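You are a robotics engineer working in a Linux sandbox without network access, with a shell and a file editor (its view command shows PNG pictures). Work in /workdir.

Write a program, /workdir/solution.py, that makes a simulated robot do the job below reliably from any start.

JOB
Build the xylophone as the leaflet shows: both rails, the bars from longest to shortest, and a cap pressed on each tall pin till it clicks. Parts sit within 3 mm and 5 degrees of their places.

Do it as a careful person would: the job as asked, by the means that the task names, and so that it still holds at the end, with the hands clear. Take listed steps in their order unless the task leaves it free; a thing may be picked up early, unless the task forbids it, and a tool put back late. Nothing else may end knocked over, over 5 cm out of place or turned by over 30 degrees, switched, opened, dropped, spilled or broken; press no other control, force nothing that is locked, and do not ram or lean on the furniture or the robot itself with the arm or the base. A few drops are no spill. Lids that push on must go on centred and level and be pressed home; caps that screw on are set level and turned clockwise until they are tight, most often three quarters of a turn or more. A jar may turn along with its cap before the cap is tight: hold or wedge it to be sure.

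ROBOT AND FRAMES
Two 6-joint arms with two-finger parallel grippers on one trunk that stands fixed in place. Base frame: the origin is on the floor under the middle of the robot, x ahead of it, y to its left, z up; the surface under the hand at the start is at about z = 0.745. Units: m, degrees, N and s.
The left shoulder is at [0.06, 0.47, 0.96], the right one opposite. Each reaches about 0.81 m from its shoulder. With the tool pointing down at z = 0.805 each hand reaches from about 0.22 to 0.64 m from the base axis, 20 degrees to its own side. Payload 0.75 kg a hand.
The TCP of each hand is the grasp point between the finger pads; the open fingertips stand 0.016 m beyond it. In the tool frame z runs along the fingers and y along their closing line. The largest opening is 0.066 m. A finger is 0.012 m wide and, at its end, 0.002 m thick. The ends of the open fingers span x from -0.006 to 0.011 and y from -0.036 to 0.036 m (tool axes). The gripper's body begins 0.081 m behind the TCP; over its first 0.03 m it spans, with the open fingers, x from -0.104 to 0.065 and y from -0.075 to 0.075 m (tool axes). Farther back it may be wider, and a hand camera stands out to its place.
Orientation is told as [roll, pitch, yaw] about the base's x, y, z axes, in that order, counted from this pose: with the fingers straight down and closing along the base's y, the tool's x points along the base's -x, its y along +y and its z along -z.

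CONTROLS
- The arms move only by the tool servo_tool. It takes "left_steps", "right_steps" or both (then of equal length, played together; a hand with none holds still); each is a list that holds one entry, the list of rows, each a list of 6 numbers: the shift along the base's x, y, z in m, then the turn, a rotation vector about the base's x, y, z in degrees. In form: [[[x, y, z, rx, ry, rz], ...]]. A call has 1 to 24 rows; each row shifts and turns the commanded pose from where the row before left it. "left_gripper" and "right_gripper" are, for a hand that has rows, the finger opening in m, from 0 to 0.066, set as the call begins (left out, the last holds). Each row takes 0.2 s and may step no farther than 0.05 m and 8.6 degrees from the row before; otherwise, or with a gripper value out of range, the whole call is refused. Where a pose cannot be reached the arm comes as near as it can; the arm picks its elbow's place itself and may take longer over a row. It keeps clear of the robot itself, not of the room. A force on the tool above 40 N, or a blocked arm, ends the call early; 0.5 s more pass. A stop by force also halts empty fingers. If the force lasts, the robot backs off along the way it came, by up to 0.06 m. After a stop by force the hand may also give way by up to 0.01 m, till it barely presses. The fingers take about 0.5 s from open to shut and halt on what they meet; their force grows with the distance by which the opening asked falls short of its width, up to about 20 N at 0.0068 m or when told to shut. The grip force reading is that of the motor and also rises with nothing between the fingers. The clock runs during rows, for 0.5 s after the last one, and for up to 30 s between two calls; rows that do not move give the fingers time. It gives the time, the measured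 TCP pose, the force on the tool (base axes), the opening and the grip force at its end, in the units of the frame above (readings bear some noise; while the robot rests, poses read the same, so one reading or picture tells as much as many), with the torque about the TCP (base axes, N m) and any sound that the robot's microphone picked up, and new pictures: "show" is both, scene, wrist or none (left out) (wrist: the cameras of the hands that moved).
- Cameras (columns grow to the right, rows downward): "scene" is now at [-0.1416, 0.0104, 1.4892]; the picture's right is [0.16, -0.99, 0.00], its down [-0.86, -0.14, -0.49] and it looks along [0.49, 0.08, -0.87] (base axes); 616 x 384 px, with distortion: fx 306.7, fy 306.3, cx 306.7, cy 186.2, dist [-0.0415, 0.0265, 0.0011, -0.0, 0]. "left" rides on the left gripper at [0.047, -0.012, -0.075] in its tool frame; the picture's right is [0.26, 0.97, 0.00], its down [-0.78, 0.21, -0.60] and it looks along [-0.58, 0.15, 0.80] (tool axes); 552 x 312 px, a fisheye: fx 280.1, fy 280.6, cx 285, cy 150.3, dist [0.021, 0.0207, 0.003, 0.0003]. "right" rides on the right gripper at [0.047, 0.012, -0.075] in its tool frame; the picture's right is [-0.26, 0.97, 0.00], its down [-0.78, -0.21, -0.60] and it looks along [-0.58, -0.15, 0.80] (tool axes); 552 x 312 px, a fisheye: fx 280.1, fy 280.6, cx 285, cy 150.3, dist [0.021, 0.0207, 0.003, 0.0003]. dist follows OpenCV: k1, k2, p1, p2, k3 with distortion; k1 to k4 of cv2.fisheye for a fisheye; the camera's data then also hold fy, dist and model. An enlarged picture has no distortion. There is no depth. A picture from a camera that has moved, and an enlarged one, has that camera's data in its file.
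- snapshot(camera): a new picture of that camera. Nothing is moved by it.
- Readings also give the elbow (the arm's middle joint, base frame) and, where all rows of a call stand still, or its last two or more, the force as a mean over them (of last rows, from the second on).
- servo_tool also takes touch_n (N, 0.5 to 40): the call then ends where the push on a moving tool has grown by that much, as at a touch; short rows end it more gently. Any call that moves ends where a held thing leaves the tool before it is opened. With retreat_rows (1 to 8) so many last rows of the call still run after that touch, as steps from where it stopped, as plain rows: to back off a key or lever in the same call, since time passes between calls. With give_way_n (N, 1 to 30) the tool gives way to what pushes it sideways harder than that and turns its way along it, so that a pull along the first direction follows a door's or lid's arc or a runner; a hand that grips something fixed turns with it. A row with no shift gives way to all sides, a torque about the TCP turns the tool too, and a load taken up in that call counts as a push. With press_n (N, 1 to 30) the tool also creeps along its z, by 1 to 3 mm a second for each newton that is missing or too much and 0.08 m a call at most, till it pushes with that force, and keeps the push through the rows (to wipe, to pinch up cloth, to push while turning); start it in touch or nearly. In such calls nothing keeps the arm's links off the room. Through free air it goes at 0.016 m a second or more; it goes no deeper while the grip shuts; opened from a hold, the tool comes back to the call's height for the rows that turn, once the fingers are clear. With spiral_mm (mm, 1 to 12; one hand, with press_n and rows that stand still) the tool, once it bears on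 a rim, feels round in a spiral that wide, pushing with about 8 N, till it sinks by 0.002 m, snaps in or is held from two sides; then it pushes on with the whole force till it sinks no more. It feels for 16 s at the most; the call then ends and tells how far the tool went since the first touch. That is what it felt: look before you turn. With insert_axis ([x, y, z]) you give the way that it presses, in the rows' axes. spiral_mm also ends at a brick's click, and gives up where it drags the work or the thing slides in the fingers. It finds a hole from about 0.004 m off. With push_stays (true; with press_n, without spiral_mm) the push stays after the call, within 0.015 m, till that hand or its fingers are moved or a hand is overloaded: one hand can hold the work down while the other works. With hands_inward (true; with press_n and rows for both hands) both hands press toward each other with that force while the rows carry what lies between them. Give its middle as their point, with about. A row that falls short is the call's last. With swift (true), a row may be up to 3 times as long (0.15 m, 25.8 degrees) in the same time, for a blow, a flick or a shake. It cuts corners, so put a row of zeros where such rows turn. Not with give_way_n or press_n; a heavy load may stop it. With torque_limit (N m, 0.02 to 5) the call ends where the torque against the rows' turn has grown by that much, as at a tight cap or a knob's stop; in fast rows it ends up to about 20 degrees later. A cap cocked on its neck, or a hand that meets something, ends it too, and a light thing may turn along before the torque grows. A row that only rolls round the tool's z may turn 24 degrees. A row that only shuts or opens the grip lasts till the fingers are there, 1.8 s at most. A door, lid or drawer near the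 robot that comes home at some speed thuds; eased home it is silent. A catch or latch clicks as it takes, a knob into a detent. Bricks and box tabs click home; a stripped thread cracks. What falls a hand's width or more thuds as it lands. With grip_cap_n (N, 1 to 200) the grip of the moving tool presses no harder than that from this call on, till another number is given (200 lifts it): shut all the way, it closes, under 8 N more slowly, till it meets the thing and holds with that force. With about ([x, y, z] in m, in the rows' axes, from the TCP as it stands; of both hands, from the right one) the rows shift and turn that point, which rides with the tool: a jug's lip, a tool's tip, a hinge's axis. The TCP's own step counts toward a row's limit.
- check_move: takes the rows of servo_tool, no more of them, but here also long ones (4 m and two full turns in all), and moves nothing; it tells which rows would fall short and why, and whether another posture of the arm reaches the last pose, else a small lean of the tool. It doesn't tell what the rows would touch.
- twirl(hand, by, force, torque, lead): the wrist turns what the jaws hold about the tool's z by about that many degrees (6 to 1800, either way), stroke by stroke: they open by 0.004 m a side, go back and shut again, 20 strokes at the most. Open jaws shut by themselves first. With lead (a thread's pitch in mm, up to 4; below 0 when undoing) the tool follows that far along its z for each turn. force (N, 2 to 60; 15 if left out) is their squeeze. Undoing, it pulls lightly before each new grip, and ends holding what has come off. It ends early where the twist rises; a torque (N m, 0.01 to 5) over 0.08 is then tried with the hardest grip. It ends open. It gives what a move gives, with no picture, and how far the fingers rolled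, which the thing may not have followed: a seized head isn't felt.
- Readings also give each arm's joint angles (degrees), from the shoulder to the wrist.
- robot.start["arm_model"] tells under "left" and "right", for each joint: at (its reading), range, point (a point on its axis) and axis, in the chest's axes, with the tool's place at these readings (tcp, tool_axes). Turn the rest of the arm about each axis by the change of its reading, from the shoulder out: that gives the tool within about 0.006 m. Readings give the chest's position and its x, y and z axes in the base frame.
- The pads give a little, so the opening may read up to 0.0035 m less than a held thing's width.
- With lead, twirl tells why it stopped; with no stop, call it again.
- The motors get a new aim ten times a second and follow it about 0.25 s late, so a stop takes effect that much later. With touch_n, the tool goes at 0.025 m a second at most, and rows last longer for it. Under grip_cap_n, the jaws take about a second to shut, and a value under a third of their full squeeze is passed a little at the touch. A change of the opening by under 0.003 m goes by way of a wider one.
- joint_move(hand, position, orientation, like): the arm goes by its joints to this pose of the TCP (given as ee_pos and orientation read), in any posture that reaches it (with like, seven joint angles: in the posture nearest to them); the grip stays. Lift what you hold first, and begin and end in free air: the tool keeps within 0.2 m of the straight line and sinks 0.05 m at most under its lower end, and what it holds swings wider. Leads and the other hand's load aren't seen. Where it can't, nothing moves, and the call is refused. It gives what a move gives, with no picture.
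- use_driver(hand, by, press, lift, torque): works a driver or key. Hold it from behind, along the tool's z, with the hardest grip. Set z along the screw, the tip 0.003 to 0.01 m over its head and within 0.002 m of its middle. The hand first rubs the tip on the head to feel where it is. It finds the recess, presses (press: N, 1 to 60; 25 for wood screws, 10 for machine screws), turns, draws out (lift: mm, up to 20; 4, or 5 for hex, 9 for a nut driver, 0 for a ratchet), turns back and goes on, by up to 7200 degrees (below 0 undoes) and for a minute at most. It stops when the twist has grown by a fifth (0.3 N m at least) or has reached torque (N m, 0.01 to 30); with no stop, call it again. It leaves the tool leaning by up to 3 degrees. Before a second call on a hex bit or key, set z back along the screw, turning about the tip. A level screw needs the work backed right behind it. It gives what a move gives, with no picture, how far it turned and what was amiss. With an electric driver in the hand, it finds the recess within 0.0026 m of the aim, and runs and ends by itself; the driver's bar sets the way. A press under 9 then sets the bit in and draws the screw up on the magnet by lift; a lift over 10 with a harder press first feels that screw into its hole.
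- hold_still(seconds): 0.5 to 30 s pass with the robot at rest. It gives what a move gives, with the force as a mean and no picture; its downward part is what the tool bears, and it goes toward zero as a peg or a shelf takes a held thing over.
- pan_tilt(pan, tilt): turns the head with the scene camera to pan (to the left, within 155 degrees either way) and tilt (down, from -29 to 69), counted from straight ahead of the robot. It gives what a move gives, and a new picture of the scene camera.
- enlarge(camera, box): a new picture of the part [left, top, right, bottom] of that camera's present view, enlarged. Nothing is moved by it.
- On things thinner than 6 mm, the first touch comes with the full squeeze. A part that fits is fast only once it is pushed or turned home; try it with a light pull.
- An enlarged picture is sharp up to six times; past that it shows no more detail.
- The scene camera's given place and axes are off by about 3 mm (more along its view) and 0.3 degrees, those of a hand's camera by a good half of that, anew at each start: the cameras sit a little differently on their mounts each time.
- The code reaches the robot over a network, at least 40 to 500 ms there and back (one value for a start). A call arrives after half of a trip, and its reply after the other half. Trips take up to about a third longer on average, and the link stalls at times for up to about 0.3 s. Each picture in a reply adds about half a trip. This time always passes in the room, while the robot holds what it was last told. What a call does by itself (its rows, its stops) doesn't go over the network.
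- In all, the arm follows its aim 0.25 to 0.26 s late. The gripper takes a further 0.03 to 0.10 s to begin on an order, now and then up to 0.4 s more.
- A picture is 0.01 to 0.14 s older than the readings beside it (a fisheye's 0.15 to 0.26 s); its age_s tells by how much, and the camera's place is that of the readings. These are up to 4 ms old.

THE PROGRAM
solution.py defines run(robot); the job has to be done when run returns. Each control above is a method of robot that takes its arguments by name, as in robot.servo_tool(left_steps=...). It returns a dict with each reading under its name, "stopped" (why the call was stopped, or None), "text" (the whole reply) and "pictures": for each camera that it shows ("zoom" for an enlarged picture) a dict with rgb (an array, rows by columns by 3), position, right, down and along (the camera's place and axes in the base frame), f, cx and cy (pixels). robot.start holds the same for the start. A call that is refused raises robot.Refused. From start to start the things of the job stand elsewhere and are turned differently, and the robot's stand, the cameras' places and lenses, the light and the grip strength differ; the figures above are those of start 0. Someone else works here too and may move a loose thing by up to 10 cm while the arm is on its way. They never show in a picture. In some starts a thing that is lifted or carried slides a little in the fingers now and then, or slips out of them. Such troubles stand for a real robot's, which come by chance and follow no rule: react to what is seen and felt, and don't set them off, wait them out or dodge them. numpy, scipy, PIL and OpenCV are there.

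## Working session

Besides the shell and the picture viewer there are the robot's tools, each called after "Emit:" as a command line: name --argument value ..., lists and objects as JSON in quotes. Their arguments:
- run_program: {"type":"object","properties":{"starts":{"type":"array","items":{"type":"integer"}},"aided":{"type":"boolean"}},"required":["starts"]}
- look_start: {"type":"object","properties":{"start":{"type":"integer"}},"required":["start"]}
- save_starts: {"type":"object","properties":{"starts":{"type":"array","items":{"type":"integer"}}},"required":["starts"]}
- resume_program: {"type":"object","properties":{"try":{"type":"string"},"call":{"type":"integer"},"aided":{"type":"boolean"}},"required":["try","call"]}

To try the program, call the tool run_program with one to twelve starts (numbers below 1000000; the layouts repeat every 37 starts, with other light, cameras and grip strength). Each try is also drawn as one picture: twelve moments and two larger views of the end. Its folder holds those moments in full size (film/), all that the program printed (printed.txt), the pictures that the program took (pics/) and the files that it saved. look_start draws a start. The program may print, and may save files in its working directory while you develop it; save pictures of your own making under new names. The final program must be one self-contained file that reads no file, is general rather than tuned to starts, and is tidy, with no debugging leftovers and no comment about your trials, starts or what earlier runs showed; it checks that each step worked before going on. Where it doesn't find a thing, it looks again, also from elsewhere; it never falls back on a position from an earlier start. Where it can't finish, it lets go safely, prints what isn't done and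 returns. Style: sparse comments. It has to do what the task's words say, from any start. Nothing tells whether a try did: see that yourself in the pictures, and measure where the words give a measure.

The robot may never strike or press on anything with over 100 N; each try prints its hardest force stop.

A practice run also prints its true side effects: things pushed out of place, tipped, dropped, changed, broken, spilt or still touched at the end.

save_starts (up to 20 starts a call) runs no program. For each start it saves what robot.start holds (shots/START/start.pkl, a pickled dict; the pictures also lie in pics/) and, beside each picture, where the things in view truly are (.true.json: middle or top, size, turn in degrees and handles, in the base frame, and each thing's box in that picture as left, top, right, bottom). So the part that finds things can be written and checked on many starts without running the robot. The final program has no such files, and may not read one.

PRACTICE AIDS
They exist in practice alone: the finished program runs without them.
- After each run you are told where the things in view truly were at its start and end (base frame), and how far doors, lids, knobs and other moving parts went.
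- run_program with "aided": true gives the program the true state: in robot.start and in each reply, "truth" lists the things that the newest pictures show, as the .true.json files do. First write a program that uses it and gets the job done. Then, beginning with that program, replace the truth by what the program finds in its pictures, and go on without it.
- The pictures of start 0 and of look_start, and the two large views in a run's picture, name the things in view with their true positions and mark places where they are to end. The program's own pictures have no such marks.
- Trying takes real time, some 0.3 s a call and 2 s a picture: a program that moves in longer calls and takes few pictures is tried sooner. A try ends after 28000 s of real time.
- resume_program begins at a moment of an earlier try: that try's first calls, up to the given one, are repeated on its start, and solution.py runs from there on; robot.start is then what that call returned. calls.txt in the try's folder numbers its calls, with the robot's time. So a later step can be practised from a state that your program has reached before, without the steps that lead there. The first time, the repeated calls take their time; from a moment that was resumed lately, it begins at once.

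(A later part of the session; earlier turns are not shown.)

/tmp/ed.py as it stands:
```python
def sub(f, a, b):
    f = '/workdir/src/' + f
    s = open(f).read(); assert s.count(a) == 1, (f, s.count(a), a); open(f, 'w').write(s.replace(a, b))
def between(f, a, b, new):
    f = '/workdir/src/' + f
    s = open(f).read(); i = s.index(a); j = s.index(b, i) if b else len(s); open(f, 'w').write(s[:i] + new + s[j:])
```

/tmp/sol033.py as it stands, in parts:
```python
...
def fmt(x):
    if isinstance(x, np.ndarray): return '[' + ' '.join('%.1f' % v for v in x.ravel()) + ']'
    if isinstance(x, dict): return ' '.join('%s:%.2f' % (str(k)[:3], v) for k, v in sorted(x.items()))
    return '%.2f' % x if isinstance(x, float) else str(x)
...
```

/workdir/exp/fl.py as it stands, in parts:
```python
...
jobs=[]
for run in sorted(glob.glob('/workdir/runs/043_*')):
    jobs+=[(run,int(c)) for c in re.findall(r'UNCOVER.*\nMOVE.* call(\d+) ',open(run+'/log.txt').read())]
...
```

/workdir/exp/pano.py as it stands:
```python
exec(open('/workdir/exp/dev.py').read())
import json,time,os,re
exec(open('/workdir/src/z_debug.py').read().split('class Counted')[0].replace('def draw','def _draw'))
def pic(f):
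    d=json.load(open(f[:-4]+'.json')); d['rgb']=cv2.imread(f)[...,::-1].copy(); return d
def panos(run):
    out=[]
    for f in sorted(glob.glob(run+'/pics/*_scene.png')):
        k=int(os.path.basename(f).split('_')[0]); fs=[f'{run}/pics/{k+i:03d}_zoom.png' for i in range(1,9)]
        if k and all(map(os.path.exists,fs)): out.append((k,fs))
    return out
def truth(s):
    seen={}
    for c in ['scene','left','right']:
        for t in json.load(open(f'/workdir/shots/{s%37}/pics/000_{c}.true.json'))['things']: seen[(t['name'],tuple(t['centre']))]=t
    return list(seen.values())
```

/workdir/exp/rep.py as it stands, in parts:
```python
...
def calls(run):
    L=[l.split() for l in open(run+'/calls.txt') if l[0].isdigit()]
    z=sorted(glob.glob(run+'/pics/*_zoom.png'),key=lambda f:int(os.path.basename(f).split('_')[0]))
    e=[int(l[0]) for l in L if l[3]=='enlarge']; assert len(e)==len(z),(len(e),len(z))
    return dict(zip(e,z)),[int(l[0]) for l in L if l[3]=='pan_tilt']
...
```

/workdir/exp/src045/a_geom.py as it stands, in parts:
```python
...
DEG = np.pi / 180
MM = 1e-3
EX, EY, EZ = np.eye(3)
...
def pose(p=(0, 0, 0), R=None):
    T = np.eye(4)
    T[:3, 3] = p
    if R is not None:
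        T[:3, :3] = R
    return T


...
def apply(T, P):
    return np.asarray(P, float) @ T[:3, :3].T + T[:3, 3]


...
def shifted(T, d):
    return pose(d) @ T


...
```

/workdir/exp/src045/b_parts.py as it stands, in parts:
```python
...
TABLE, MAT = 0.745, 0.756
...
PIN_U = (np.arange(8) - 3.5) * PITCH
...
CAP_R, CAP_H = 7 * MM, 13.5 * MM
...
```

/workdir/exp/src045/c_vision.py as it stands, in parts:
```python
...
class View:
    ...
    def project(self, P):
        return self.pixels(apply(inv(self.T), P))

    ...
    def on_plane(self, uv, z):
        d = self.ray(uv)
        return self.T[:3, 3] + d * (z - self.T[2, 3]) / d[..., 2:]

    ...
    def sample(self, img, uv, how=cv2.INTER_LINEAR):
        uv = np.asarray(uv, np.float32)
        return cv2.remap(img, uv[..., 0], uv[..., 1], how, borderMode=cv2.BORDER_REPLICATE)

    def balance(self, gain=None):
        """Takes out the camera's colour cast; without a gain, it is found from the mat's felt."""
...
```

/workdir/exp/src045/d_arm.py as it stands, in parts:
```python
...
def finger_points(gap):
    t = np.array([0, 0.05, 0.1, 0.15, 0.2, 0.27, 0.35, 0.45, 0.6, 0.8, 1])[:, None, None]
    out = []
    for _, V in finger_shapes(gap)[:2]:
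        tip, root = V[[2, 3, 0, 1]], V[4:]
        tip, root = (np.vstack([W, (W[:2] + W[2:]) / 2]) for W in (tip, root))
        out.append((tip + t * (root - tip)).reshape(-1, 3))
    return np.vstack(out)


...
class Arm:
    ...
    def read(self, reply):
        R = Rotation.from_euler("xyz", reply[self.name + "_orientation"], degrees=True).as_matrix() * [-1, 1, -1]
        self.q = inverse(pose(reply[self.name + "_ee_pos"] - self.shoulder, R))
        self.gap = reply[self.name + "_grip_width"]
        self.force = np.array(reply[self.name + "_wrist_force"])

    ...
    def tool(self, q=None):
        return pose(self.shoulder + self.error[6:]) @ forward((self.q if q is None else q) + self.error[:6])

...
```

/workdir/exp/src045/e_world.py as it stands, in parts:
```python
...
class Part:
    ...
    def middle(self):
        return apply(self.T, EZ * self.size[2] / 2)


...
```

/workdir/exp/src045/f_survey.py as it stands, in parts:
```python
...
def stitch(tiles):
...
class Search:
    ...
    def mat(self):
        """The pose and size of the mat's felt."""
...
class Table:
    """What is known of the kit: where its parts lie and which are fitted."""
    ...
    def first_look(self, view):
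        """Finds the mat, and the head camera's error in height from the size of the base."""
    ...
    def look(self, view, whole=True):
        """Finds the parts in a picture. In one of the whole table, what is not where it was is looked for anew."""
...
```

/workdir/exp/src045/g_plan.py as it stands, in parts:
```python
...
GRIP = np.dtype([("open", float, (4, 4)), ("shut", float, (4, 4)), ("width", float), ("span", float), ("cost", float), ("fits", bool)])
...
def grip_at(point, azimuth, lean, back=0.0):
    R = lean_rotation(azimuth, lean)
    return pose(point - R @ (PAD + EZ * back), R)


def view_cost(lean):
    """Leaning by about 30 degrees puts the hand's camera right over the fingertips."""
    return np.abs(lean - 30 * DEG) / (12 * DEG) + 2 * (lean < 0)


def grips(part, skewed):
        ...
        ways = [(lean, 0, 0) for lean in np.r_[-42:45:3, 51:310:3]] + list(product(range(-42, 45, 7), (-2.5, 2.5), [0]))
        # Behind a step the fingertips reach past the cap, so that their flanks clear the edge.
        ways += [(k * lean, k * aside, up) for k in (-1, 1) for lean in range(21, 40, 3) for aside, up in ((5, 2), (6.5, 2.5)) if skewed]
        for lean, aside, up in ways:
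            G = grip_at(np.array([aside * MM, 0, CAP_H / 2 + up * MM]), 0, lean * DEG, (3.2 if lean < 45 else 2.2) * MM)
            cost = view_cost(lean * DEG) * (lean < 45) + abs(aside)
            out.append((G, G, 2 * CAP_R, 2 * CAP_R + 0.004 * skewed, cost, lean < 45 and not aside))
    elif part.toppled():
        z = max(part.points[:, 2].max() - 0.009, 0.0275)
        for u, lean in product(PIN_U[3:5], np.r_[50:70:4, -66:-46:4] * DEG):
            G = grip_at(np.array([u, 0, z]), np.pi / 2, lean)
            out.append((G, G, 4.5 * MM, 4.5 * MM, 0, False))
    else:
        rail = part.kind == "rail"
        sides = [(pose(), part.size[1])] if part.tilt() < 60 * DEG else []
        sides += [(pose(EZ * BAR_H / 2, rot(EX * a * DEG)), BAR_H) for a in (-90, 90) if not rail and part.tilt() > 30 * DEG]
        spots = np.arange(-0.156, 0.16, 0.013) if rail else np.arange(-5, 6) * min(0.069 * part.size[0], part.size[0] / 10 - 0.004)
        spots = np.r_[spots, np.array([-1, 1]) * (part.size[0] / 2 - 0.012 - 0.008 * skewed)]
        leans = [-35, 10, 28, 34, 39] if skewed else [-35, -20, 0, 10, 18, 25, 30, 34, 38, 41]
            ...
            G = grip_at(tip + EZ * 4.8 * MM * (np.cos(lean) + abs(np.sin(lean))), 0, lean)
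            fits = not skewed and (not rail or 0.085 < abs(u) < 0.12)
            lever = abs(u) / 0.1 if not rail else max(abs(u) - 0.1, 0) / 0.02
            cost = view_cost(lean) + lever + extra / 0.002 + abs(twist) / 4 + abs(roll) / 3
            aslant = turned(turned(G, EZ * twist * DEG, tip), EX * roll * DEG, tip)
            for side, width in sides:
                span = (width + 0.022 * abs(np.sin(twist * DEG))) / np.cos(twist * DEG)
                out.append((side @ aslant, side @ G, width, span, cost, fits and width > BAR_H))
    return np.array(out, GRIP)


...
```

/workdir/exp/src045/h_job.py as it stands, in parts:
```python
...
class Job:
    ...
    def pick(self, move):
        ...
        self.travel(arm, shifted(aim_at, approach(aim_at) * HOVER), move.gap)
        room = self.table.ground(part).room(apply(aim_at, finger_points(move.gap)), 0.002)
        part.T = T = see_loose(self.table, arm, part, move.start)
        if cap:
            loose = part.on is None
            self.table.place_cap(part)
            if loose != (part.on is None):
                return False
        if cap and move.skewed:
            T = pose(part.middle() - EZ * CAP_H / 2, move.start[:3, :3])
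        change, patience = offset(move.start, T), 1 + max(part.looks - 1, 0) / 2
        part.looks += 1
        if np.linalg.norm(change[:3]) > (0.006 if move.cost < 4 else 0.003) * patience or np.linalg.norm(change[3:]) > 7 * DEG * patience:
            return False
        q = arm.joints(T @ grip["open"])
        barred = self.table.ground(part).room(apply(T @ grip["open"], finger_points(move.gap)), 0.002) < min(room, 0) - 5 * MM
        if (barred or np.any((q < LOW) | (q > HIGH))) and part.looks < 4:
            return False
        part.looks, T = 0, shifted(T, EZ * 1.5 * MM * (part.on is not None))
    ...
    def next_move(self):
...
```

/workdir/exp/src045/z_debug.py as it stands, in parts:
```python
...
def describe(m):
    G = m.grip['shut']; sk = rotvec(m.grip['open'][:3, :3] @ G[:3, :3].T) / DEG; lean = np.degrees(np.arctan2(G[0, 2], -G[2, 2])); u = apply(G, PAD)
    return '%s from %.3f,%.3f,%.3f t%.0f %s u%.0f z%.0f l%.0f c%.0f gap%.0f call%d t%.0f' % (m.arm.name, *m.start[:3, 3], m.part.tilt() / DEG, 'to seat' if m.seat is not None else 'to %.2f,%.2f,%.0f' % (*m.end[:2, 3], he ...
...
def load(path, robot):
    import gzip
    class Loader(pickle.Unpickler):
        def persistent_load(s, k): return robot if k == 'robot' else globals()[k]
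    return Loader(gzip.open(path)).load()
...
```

View /tmp/m.png

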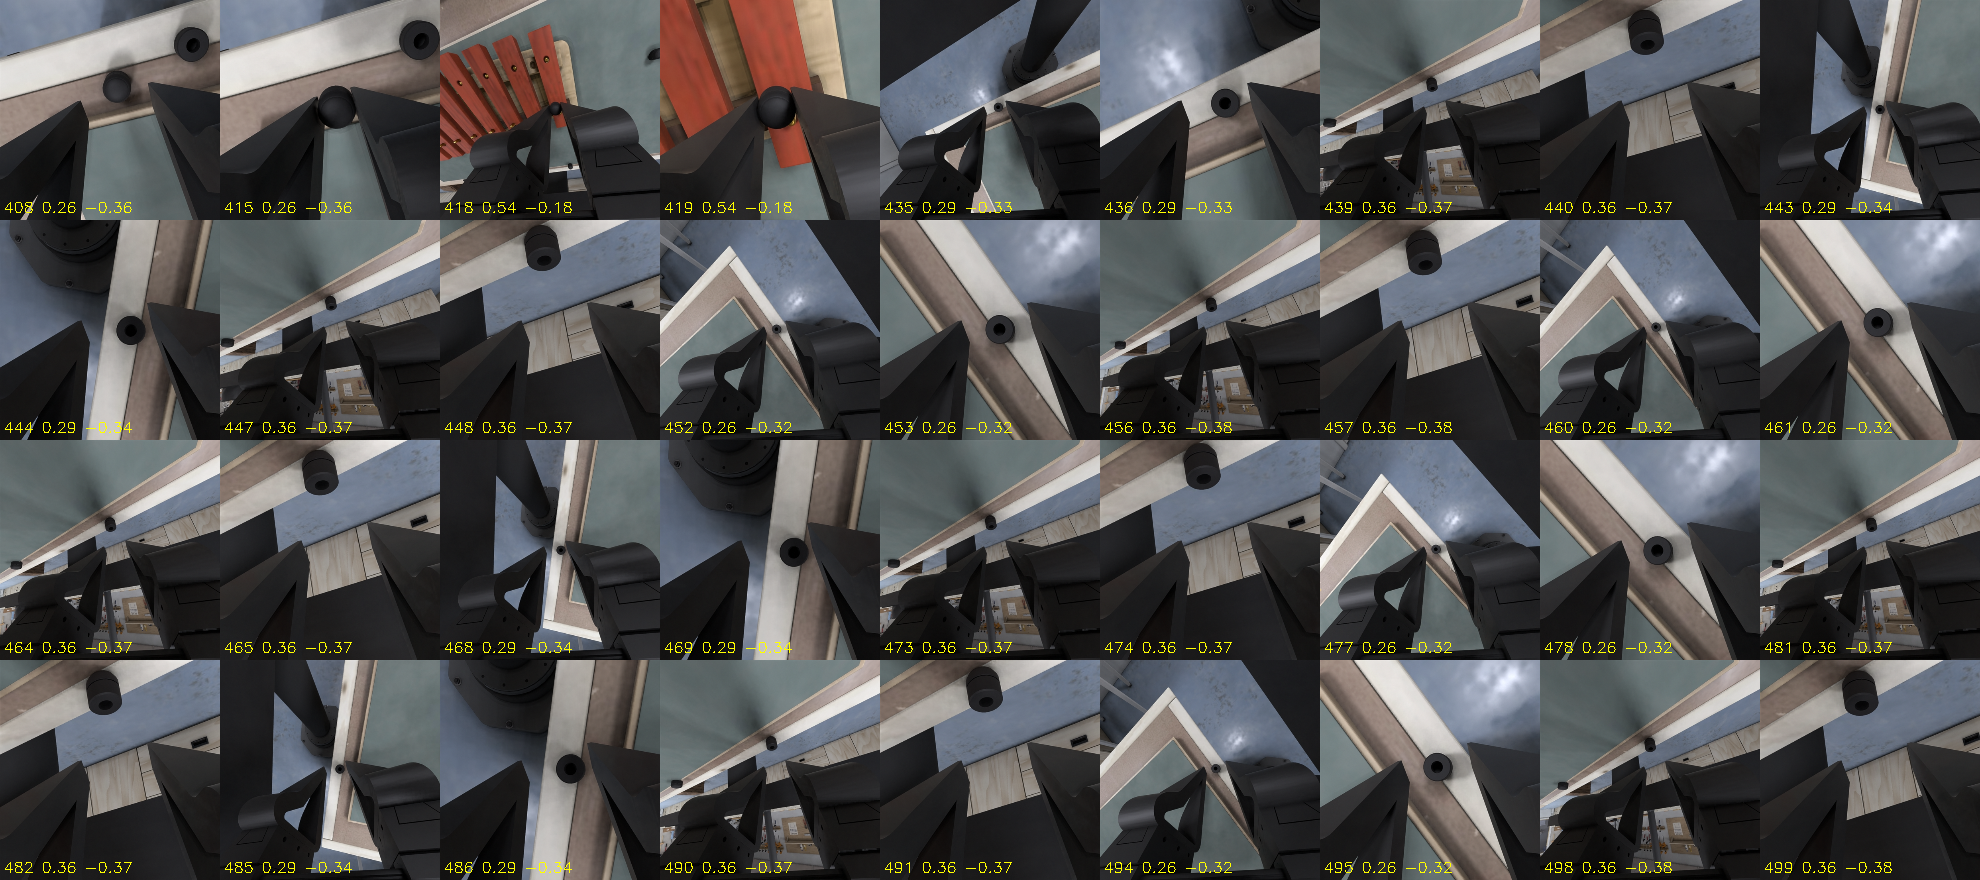

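```bash
cd /workdir && cat > /tmp/e1.py <<'EOF'
exec(open('/workdir/exp/ed.py').read())
sub('h_job.py','''        if cap and move.skewed:
            T = pose(part.middle() - EZ * CAP_H / 2, move.start[:3, :3])
''','''            as_planned = shifted(move.start, part.middle() - apply(move.start, EZ * CAP_H / 2))
            # A slanting view does not tell which way a cap lies.
            if move.seat is None and part.looks > (0 if (arm.tool() @ arm.eye)[2, 2] > -0.6 else 2):
                part.T = as_planned
            T = as_planned if move.skewed else part.T
''')
EOF
python3 /tmp/e1.py; cat > exp/sheet.py <<'EOF'
import glob,os,cv2,numpy as np,json,sys
run='/workdir/runs/'+sys.argv[1]
z=sorted(glob.glob(run+'/pics/*_zoom.png'),key=lambda f:int(os.path.basename(f).split('_')[0]))
L=[l.split() for l in open(run+'/calls.txt') if l[0].isdigit()]
e=[int(l[0]) for l in L if l[3]=='enlarge']; pans=[int(l[0]) for l in L if l[3]=='pan_tilt']; print('pans',pans)
ims=[]; S=int(sys.argv[4]); n=1800//S
for c,f in zip(e,z):
    if int(sys.argv[2])<=c<=int(sys.argv[3]) and not any(0<c-p<9 for p in pans):
        im=cv2.resize(cv2.imread(f),(S,S),interpolation=cv2.INTER_AREA); d=json.load(open(f[:-4]+'.json')); cv2.putText(im,'%d %.2f %.2f'%(c,*d['position'][:2]),(3,S-8),0,.5,(0,255,255),1); ims.append(im)
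ims+=[ims[0]*0]*(-len(ims)%n)
cv2.imwrite('/tmp/m.png',np.vstack([np.hstack(ims[k:k+n]) for k in range(0,len(ims),n)]))
EOF
python3 exp/sheet.py 045_start34 0 20 300; python3 exp/sheet.py 045_start28 40 100 300
```

```text
pans [5, 267, 280, 568, 582, 598, 619, 640, 656, 672]
pans [4, 73, 87, 101, 115, 129, 143, 157]
```

View /tmp/m.png

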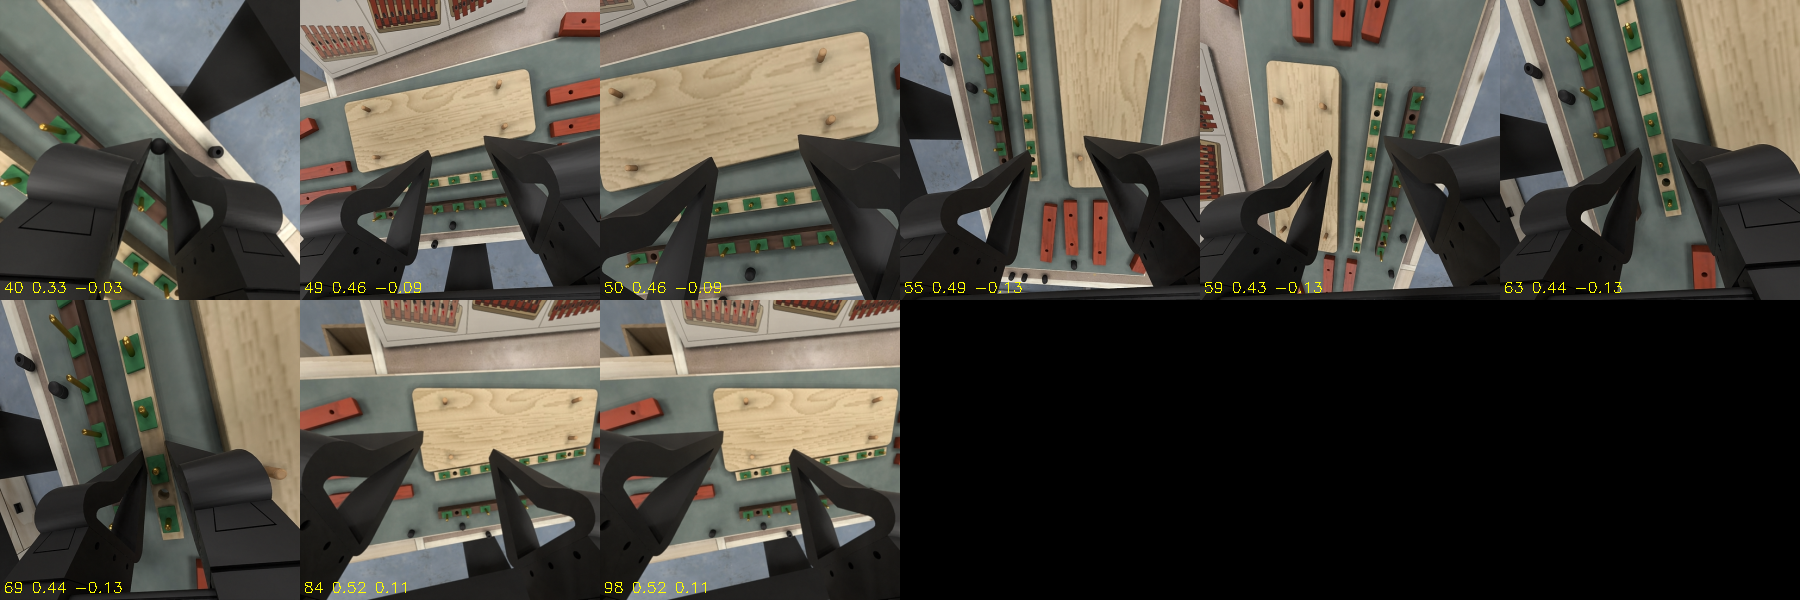

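```bash
cd /workdir && cat > /tmp/s34.py <<'EOF'
exec(open('/workdir/exp/rep.py').read())
run='/workdir/runs/045_start34'; P,pans=calls(run); ims=[]
for c in (5,267,568):
    v=stitch([pic(P[c+i]) for i in range(1,9)]); im=v.rgb[...,::-1]; print(im.shape); ims.append(cv2.resize(im,None,fx=.8,fy=.8,interpolation=cv2.INTER_AREA)[60:660])
cv2.imwrite('/tmp/m.png',np.vstack(ims))
EOF
python3 /tmp/s34.py
```

```text
(750, 2400, 3)
(750, 2400, 3)
(750, 2400, 3)
```

View /tmp/m.png

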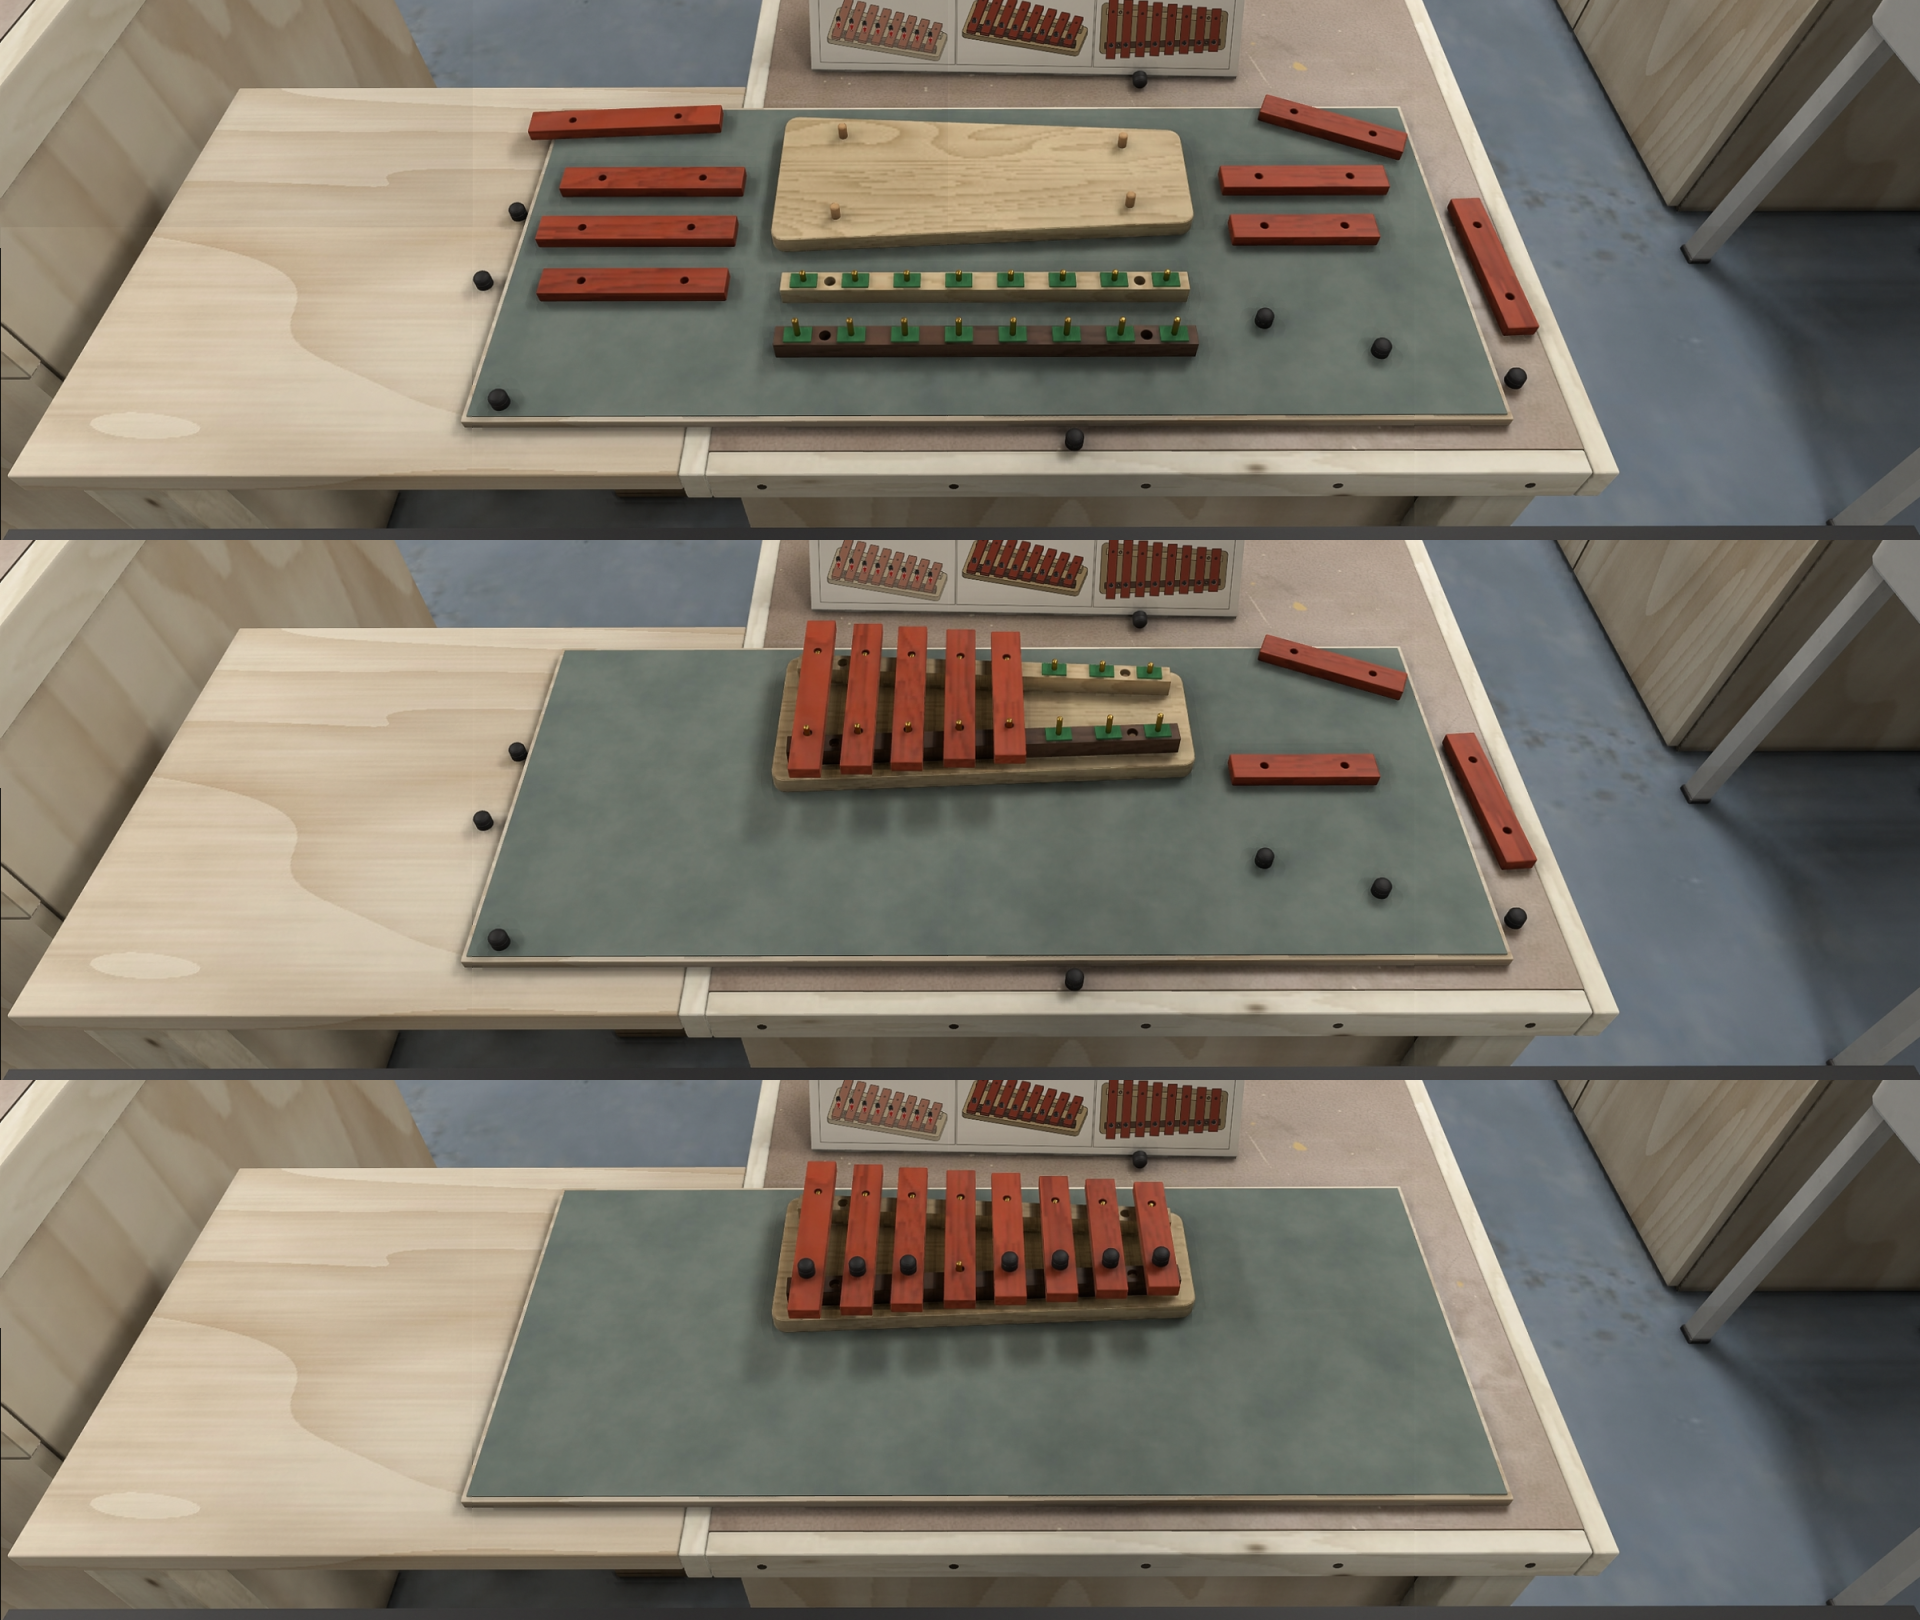

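```bash
cd /workdir && cat > /tmp/e1.py <<'EOF'
exec(open('/workdir/exp/ed.py').read())
sub('g_plan.py','''    return np.array(out, GRIP)''','''        # With no room at its sides, a rail is taken by a pin.
        for u, lean, azimuth in product(PIN_U[3:5], (12, 24), (0, 90)) if rail and skewed else ():
            G = grip_at(np.array([u, 0, pin]), azimuth * DEG, lean * DEG)
            out.append((G, G, 4.5 * MM, 4.5 * MM, 9 + view_cost(lean * DEG) + azimuth / 45, False))
    return np.array(out, GRIP)''')
sub('g_plan.py','''    out = []
    if part.kind == "cap":
        ways''','''    out, pin = [], max(part.points[:, 2].max() - 0.009, 0.0275)
    if part.kind == "cap":
        ways''')
sub('g_plan.py','''        z = max(part.points[:, 2].max() - 0.009, 0.0275)
''','')
sub('g_plan.py','np.array([u, 0, z]), np.pi / 2','np.array([u, 0, pin]), np.pi / 2')
EOF
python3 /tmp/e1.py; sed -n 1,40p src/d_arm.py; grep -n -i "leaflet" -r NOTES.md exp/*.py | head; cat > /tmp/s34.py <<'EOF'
exec(open('/workdir/exp/rep.py').read())
R=type('R',(),dict(start=pickle.load(open('/workdir/shots/0/start.pkl','rb'))))()
for s,cs in ((34,[5]),(28,[4,73])):
    run='/workdir/runs/045_start%d'%s; P,pans=calls(run); j=Job(R); tb=j.table
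    for c in cs:
        v=stitch([pic(P[c+i]) for i in range(1,9)]); tb.gain=v.balance(tb.gain)
        if tb.mat is None: tb.first_look(v)
        v.T=shifted(v.told,tb.head_error); tb.look(v)
    print(s,tb.mat[:3,3],tb.mat_size,[fmt(c.T[:3,3]*1000) for c in tb.caps],[fmt(r.T[:3,3]*1000) if r.T is not None else None for r in tb.rails])
    if s==34: print('leaflet foot',v.on_plane(np.array([[812,130],[1236,137]])/.8,TABLE))
    for k in range(3):
        m=j.next_move(); print(m and (m.part.name,describe(m)))
        if m is None or m.seat is not None: break
        m.part.T=m.settled
    for a in j.arms: a.robot=None
    j.robot=None; pickle.dump(j,open('/tmp/j%d.pkl'%s,'wb'))
EOF
python3 /tmp/s34.py
```

```text
# ---------------------------------------------------------------- the arms

BEND = np.arctan2(0.06, 0.3)
UPPER, FORE, HAND = np.hypot(0.06, 0.3), 0.3, 0.1997
LOW = np.array([-100, -60, 17, -160, 12, -174.5]) * DEG
HIGH = np.array([100, 70.3, 160, 160, 124, 174.5]) * DEG
SPARE = np.array([2, 0.8, 4, 3, 4, 2]) * DEG
BAND = np.array([0.25, 0.68, 0.38, 0.12, 0.15, 0.32]) * DEG
STIFF = np.array([100, 265, 227, 35, 40, 15.0])
PAD = np.array([3.7, 0, 11]) * MM
LENSES = {"wide": [30, 0, 522, 250], "middle": [90, 20, 462, 200], "close": [170, 50, 382, 170]}


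def chain(q):
    """Joint axes, points on them and the tool pose, all from the shoulder."""
    A = rot(EZ * q[0]) @ rot(EY * (q[1] + BEND))
    B = A @ rot(EY * (q[2] - BEND))
    C = B @ rot(EZ * q[3])
    R = C @ rot(EY * q[4]) @ rot(EZ * q[5])
    elbow = UPPER * A[:, 2]
    wrist = elbow + FORE * B[:, 2]
    return (np.array([EZ, A[:, 1], A[:, 1], B[:, 2], C[:, 1], R[:, 2]]),
            np.array([0 * EZ, 0 * EZ, elbow, wrist, wrist, wrist]), pose(wrist + HAND * R[:, 2], R))


def forward(q):
    return chain(q)[2]


def inverse(T):
    """Joint angles for a tool pose from the shoulder, or for a stack of them."""
    w = T[..., :3, 3] - HAND * T[..., :3, 2]
    x, y, z = np.moveaxis(w, -1, 0)
    e = np.arccos(np.clip(((w * w).sum(-1) - UPPER ** 2 - FORE ** 2) / (2 * UPPER * FORE), -1, 1))
    bearing = np.arctan2(y, x)
    slope = np.arctan2(np.hypot(x, y), z) - np.arctan2(FORE * np.sin(e), UPPER + FORE * np.cos(e))
    c, s, cb, sb = np.cos(slope + e), np.sin(slope + e), np.cos(bearing), np.sin(bearing)
    M = np.stack([cb * c, sb * c, -s, -sb, cb, 0 * c, cb * s, sb * s, c], -1).reshape(w.shape + (3,)) @ T[..., :3, :3]
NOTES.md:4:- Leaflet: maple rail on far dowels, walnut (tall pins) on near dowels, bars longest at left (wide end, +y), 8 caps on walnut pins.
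exp/solution045.py:1229:        # The leaflet leans back behind the mat.
34 [ 0.47 -0.02  0.76] [0.33 0.79] ['[340.8 -435.7 745.2]', '[502.8 385.3 756.2]', '[390.3 -245.1 756.2]', '[361.6 -332.3 756.2]', '[314.6 352.0 756.3]', '[435.0 400.1 745.2]', '[682.9 -176.2 745.2]', '[284.6 -85.6 745.2]'] ['[418.2 -19.7 756.0]', '[365.4 -19.8 756.3]']
leaflet foot [[ 0.7   0.15  0.74]
 [ 0.69 -0.27  0.74]]
('the maple rail', 'right from 0.418,-0.020,0.756 t1 to seat u-91 z9 l30 c0 gap30 call0 t0')
28 [ 0.47 -0.03  0.76] [0.33 0.79] ['[345.9 -458.3 745.2]', '[311.8 -456.3 745.2]', '[399.6 -457.0 745.2]', '[275.7 28.4 745.3]', '[475.3 -395.8 756.2]', '[323.6 209.1 756.2]', '[317.6 -23.6 756.2]', '[318.5 92.3 756.2]'] ['[457.0 -30.8 756.0]', '[362.7 -24.5 756.2]']
('the maple rail', 'left from 0.457,-0.031,0.756 t1 to 0.42,-0.06,-90 u-21 z28 l24 c10 gap16 call0 t0')
('the maple rail', 'right from 0.416,-0.056,0.756 t0 to seat u-91 z9 l30 c0 gap30 call0 t0')
```

```bash
cd /workdir && cat > /tmp/lf.py <<'EOF'
exec(open('/workdir/exp/rep.py').read())
from multiprocessing import Pool
def one(run):
    P,pans=calls(run); tb=Table(); c=pans[0]
    v=stitch([pic(P[c+i]) for i in range(1,9)]); v.balance(); tb.first_look(v)
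    x,y=np.meshgrid(np.arange(0.30,0.15,-0.001),np.arange(0.3,-0.3,-0.001),indexing='ij')
    im=v.sample(v.rgb,v.project(apply(tb.mat,np.dstack([x,y,0*x+TABLE-MAT])))).copy()
    for k in (0.2,0.22,0.24): im[int(round((0.3-k)*1000)),::6]=(255,255,0)
    cv2.putText(im,run.split('start')[1]+' %.3f %.3f'%(tb.mat[0,3],tb.mat_size[0]),(3,140),0,.5,(255,255,0),1); return im
runs=sorted(glob.glob('/workdir/runs/045_*'))+sorted(glob.glob('/workdir/runs/043_*'))[:11]
ims=Pool(2).map(one,runs)
cv2.imwrite('/tmp/m.png',np.vstack([np.hstack(ims[k:k+3]) for k in range(0,21,3)])[...,::-1])
EOF
time python3 /tmp/lf.py; cp /tmp/m.png /tmp/m1.png; python3 exp/sheet.py 045_start34 14 100 450
```

```text
pans [5, 267, 280, 568, 582, 598, 619, 640, 656, 672]
real	0m6.078s
user	0m9.573s
sys	0m0.543s
```

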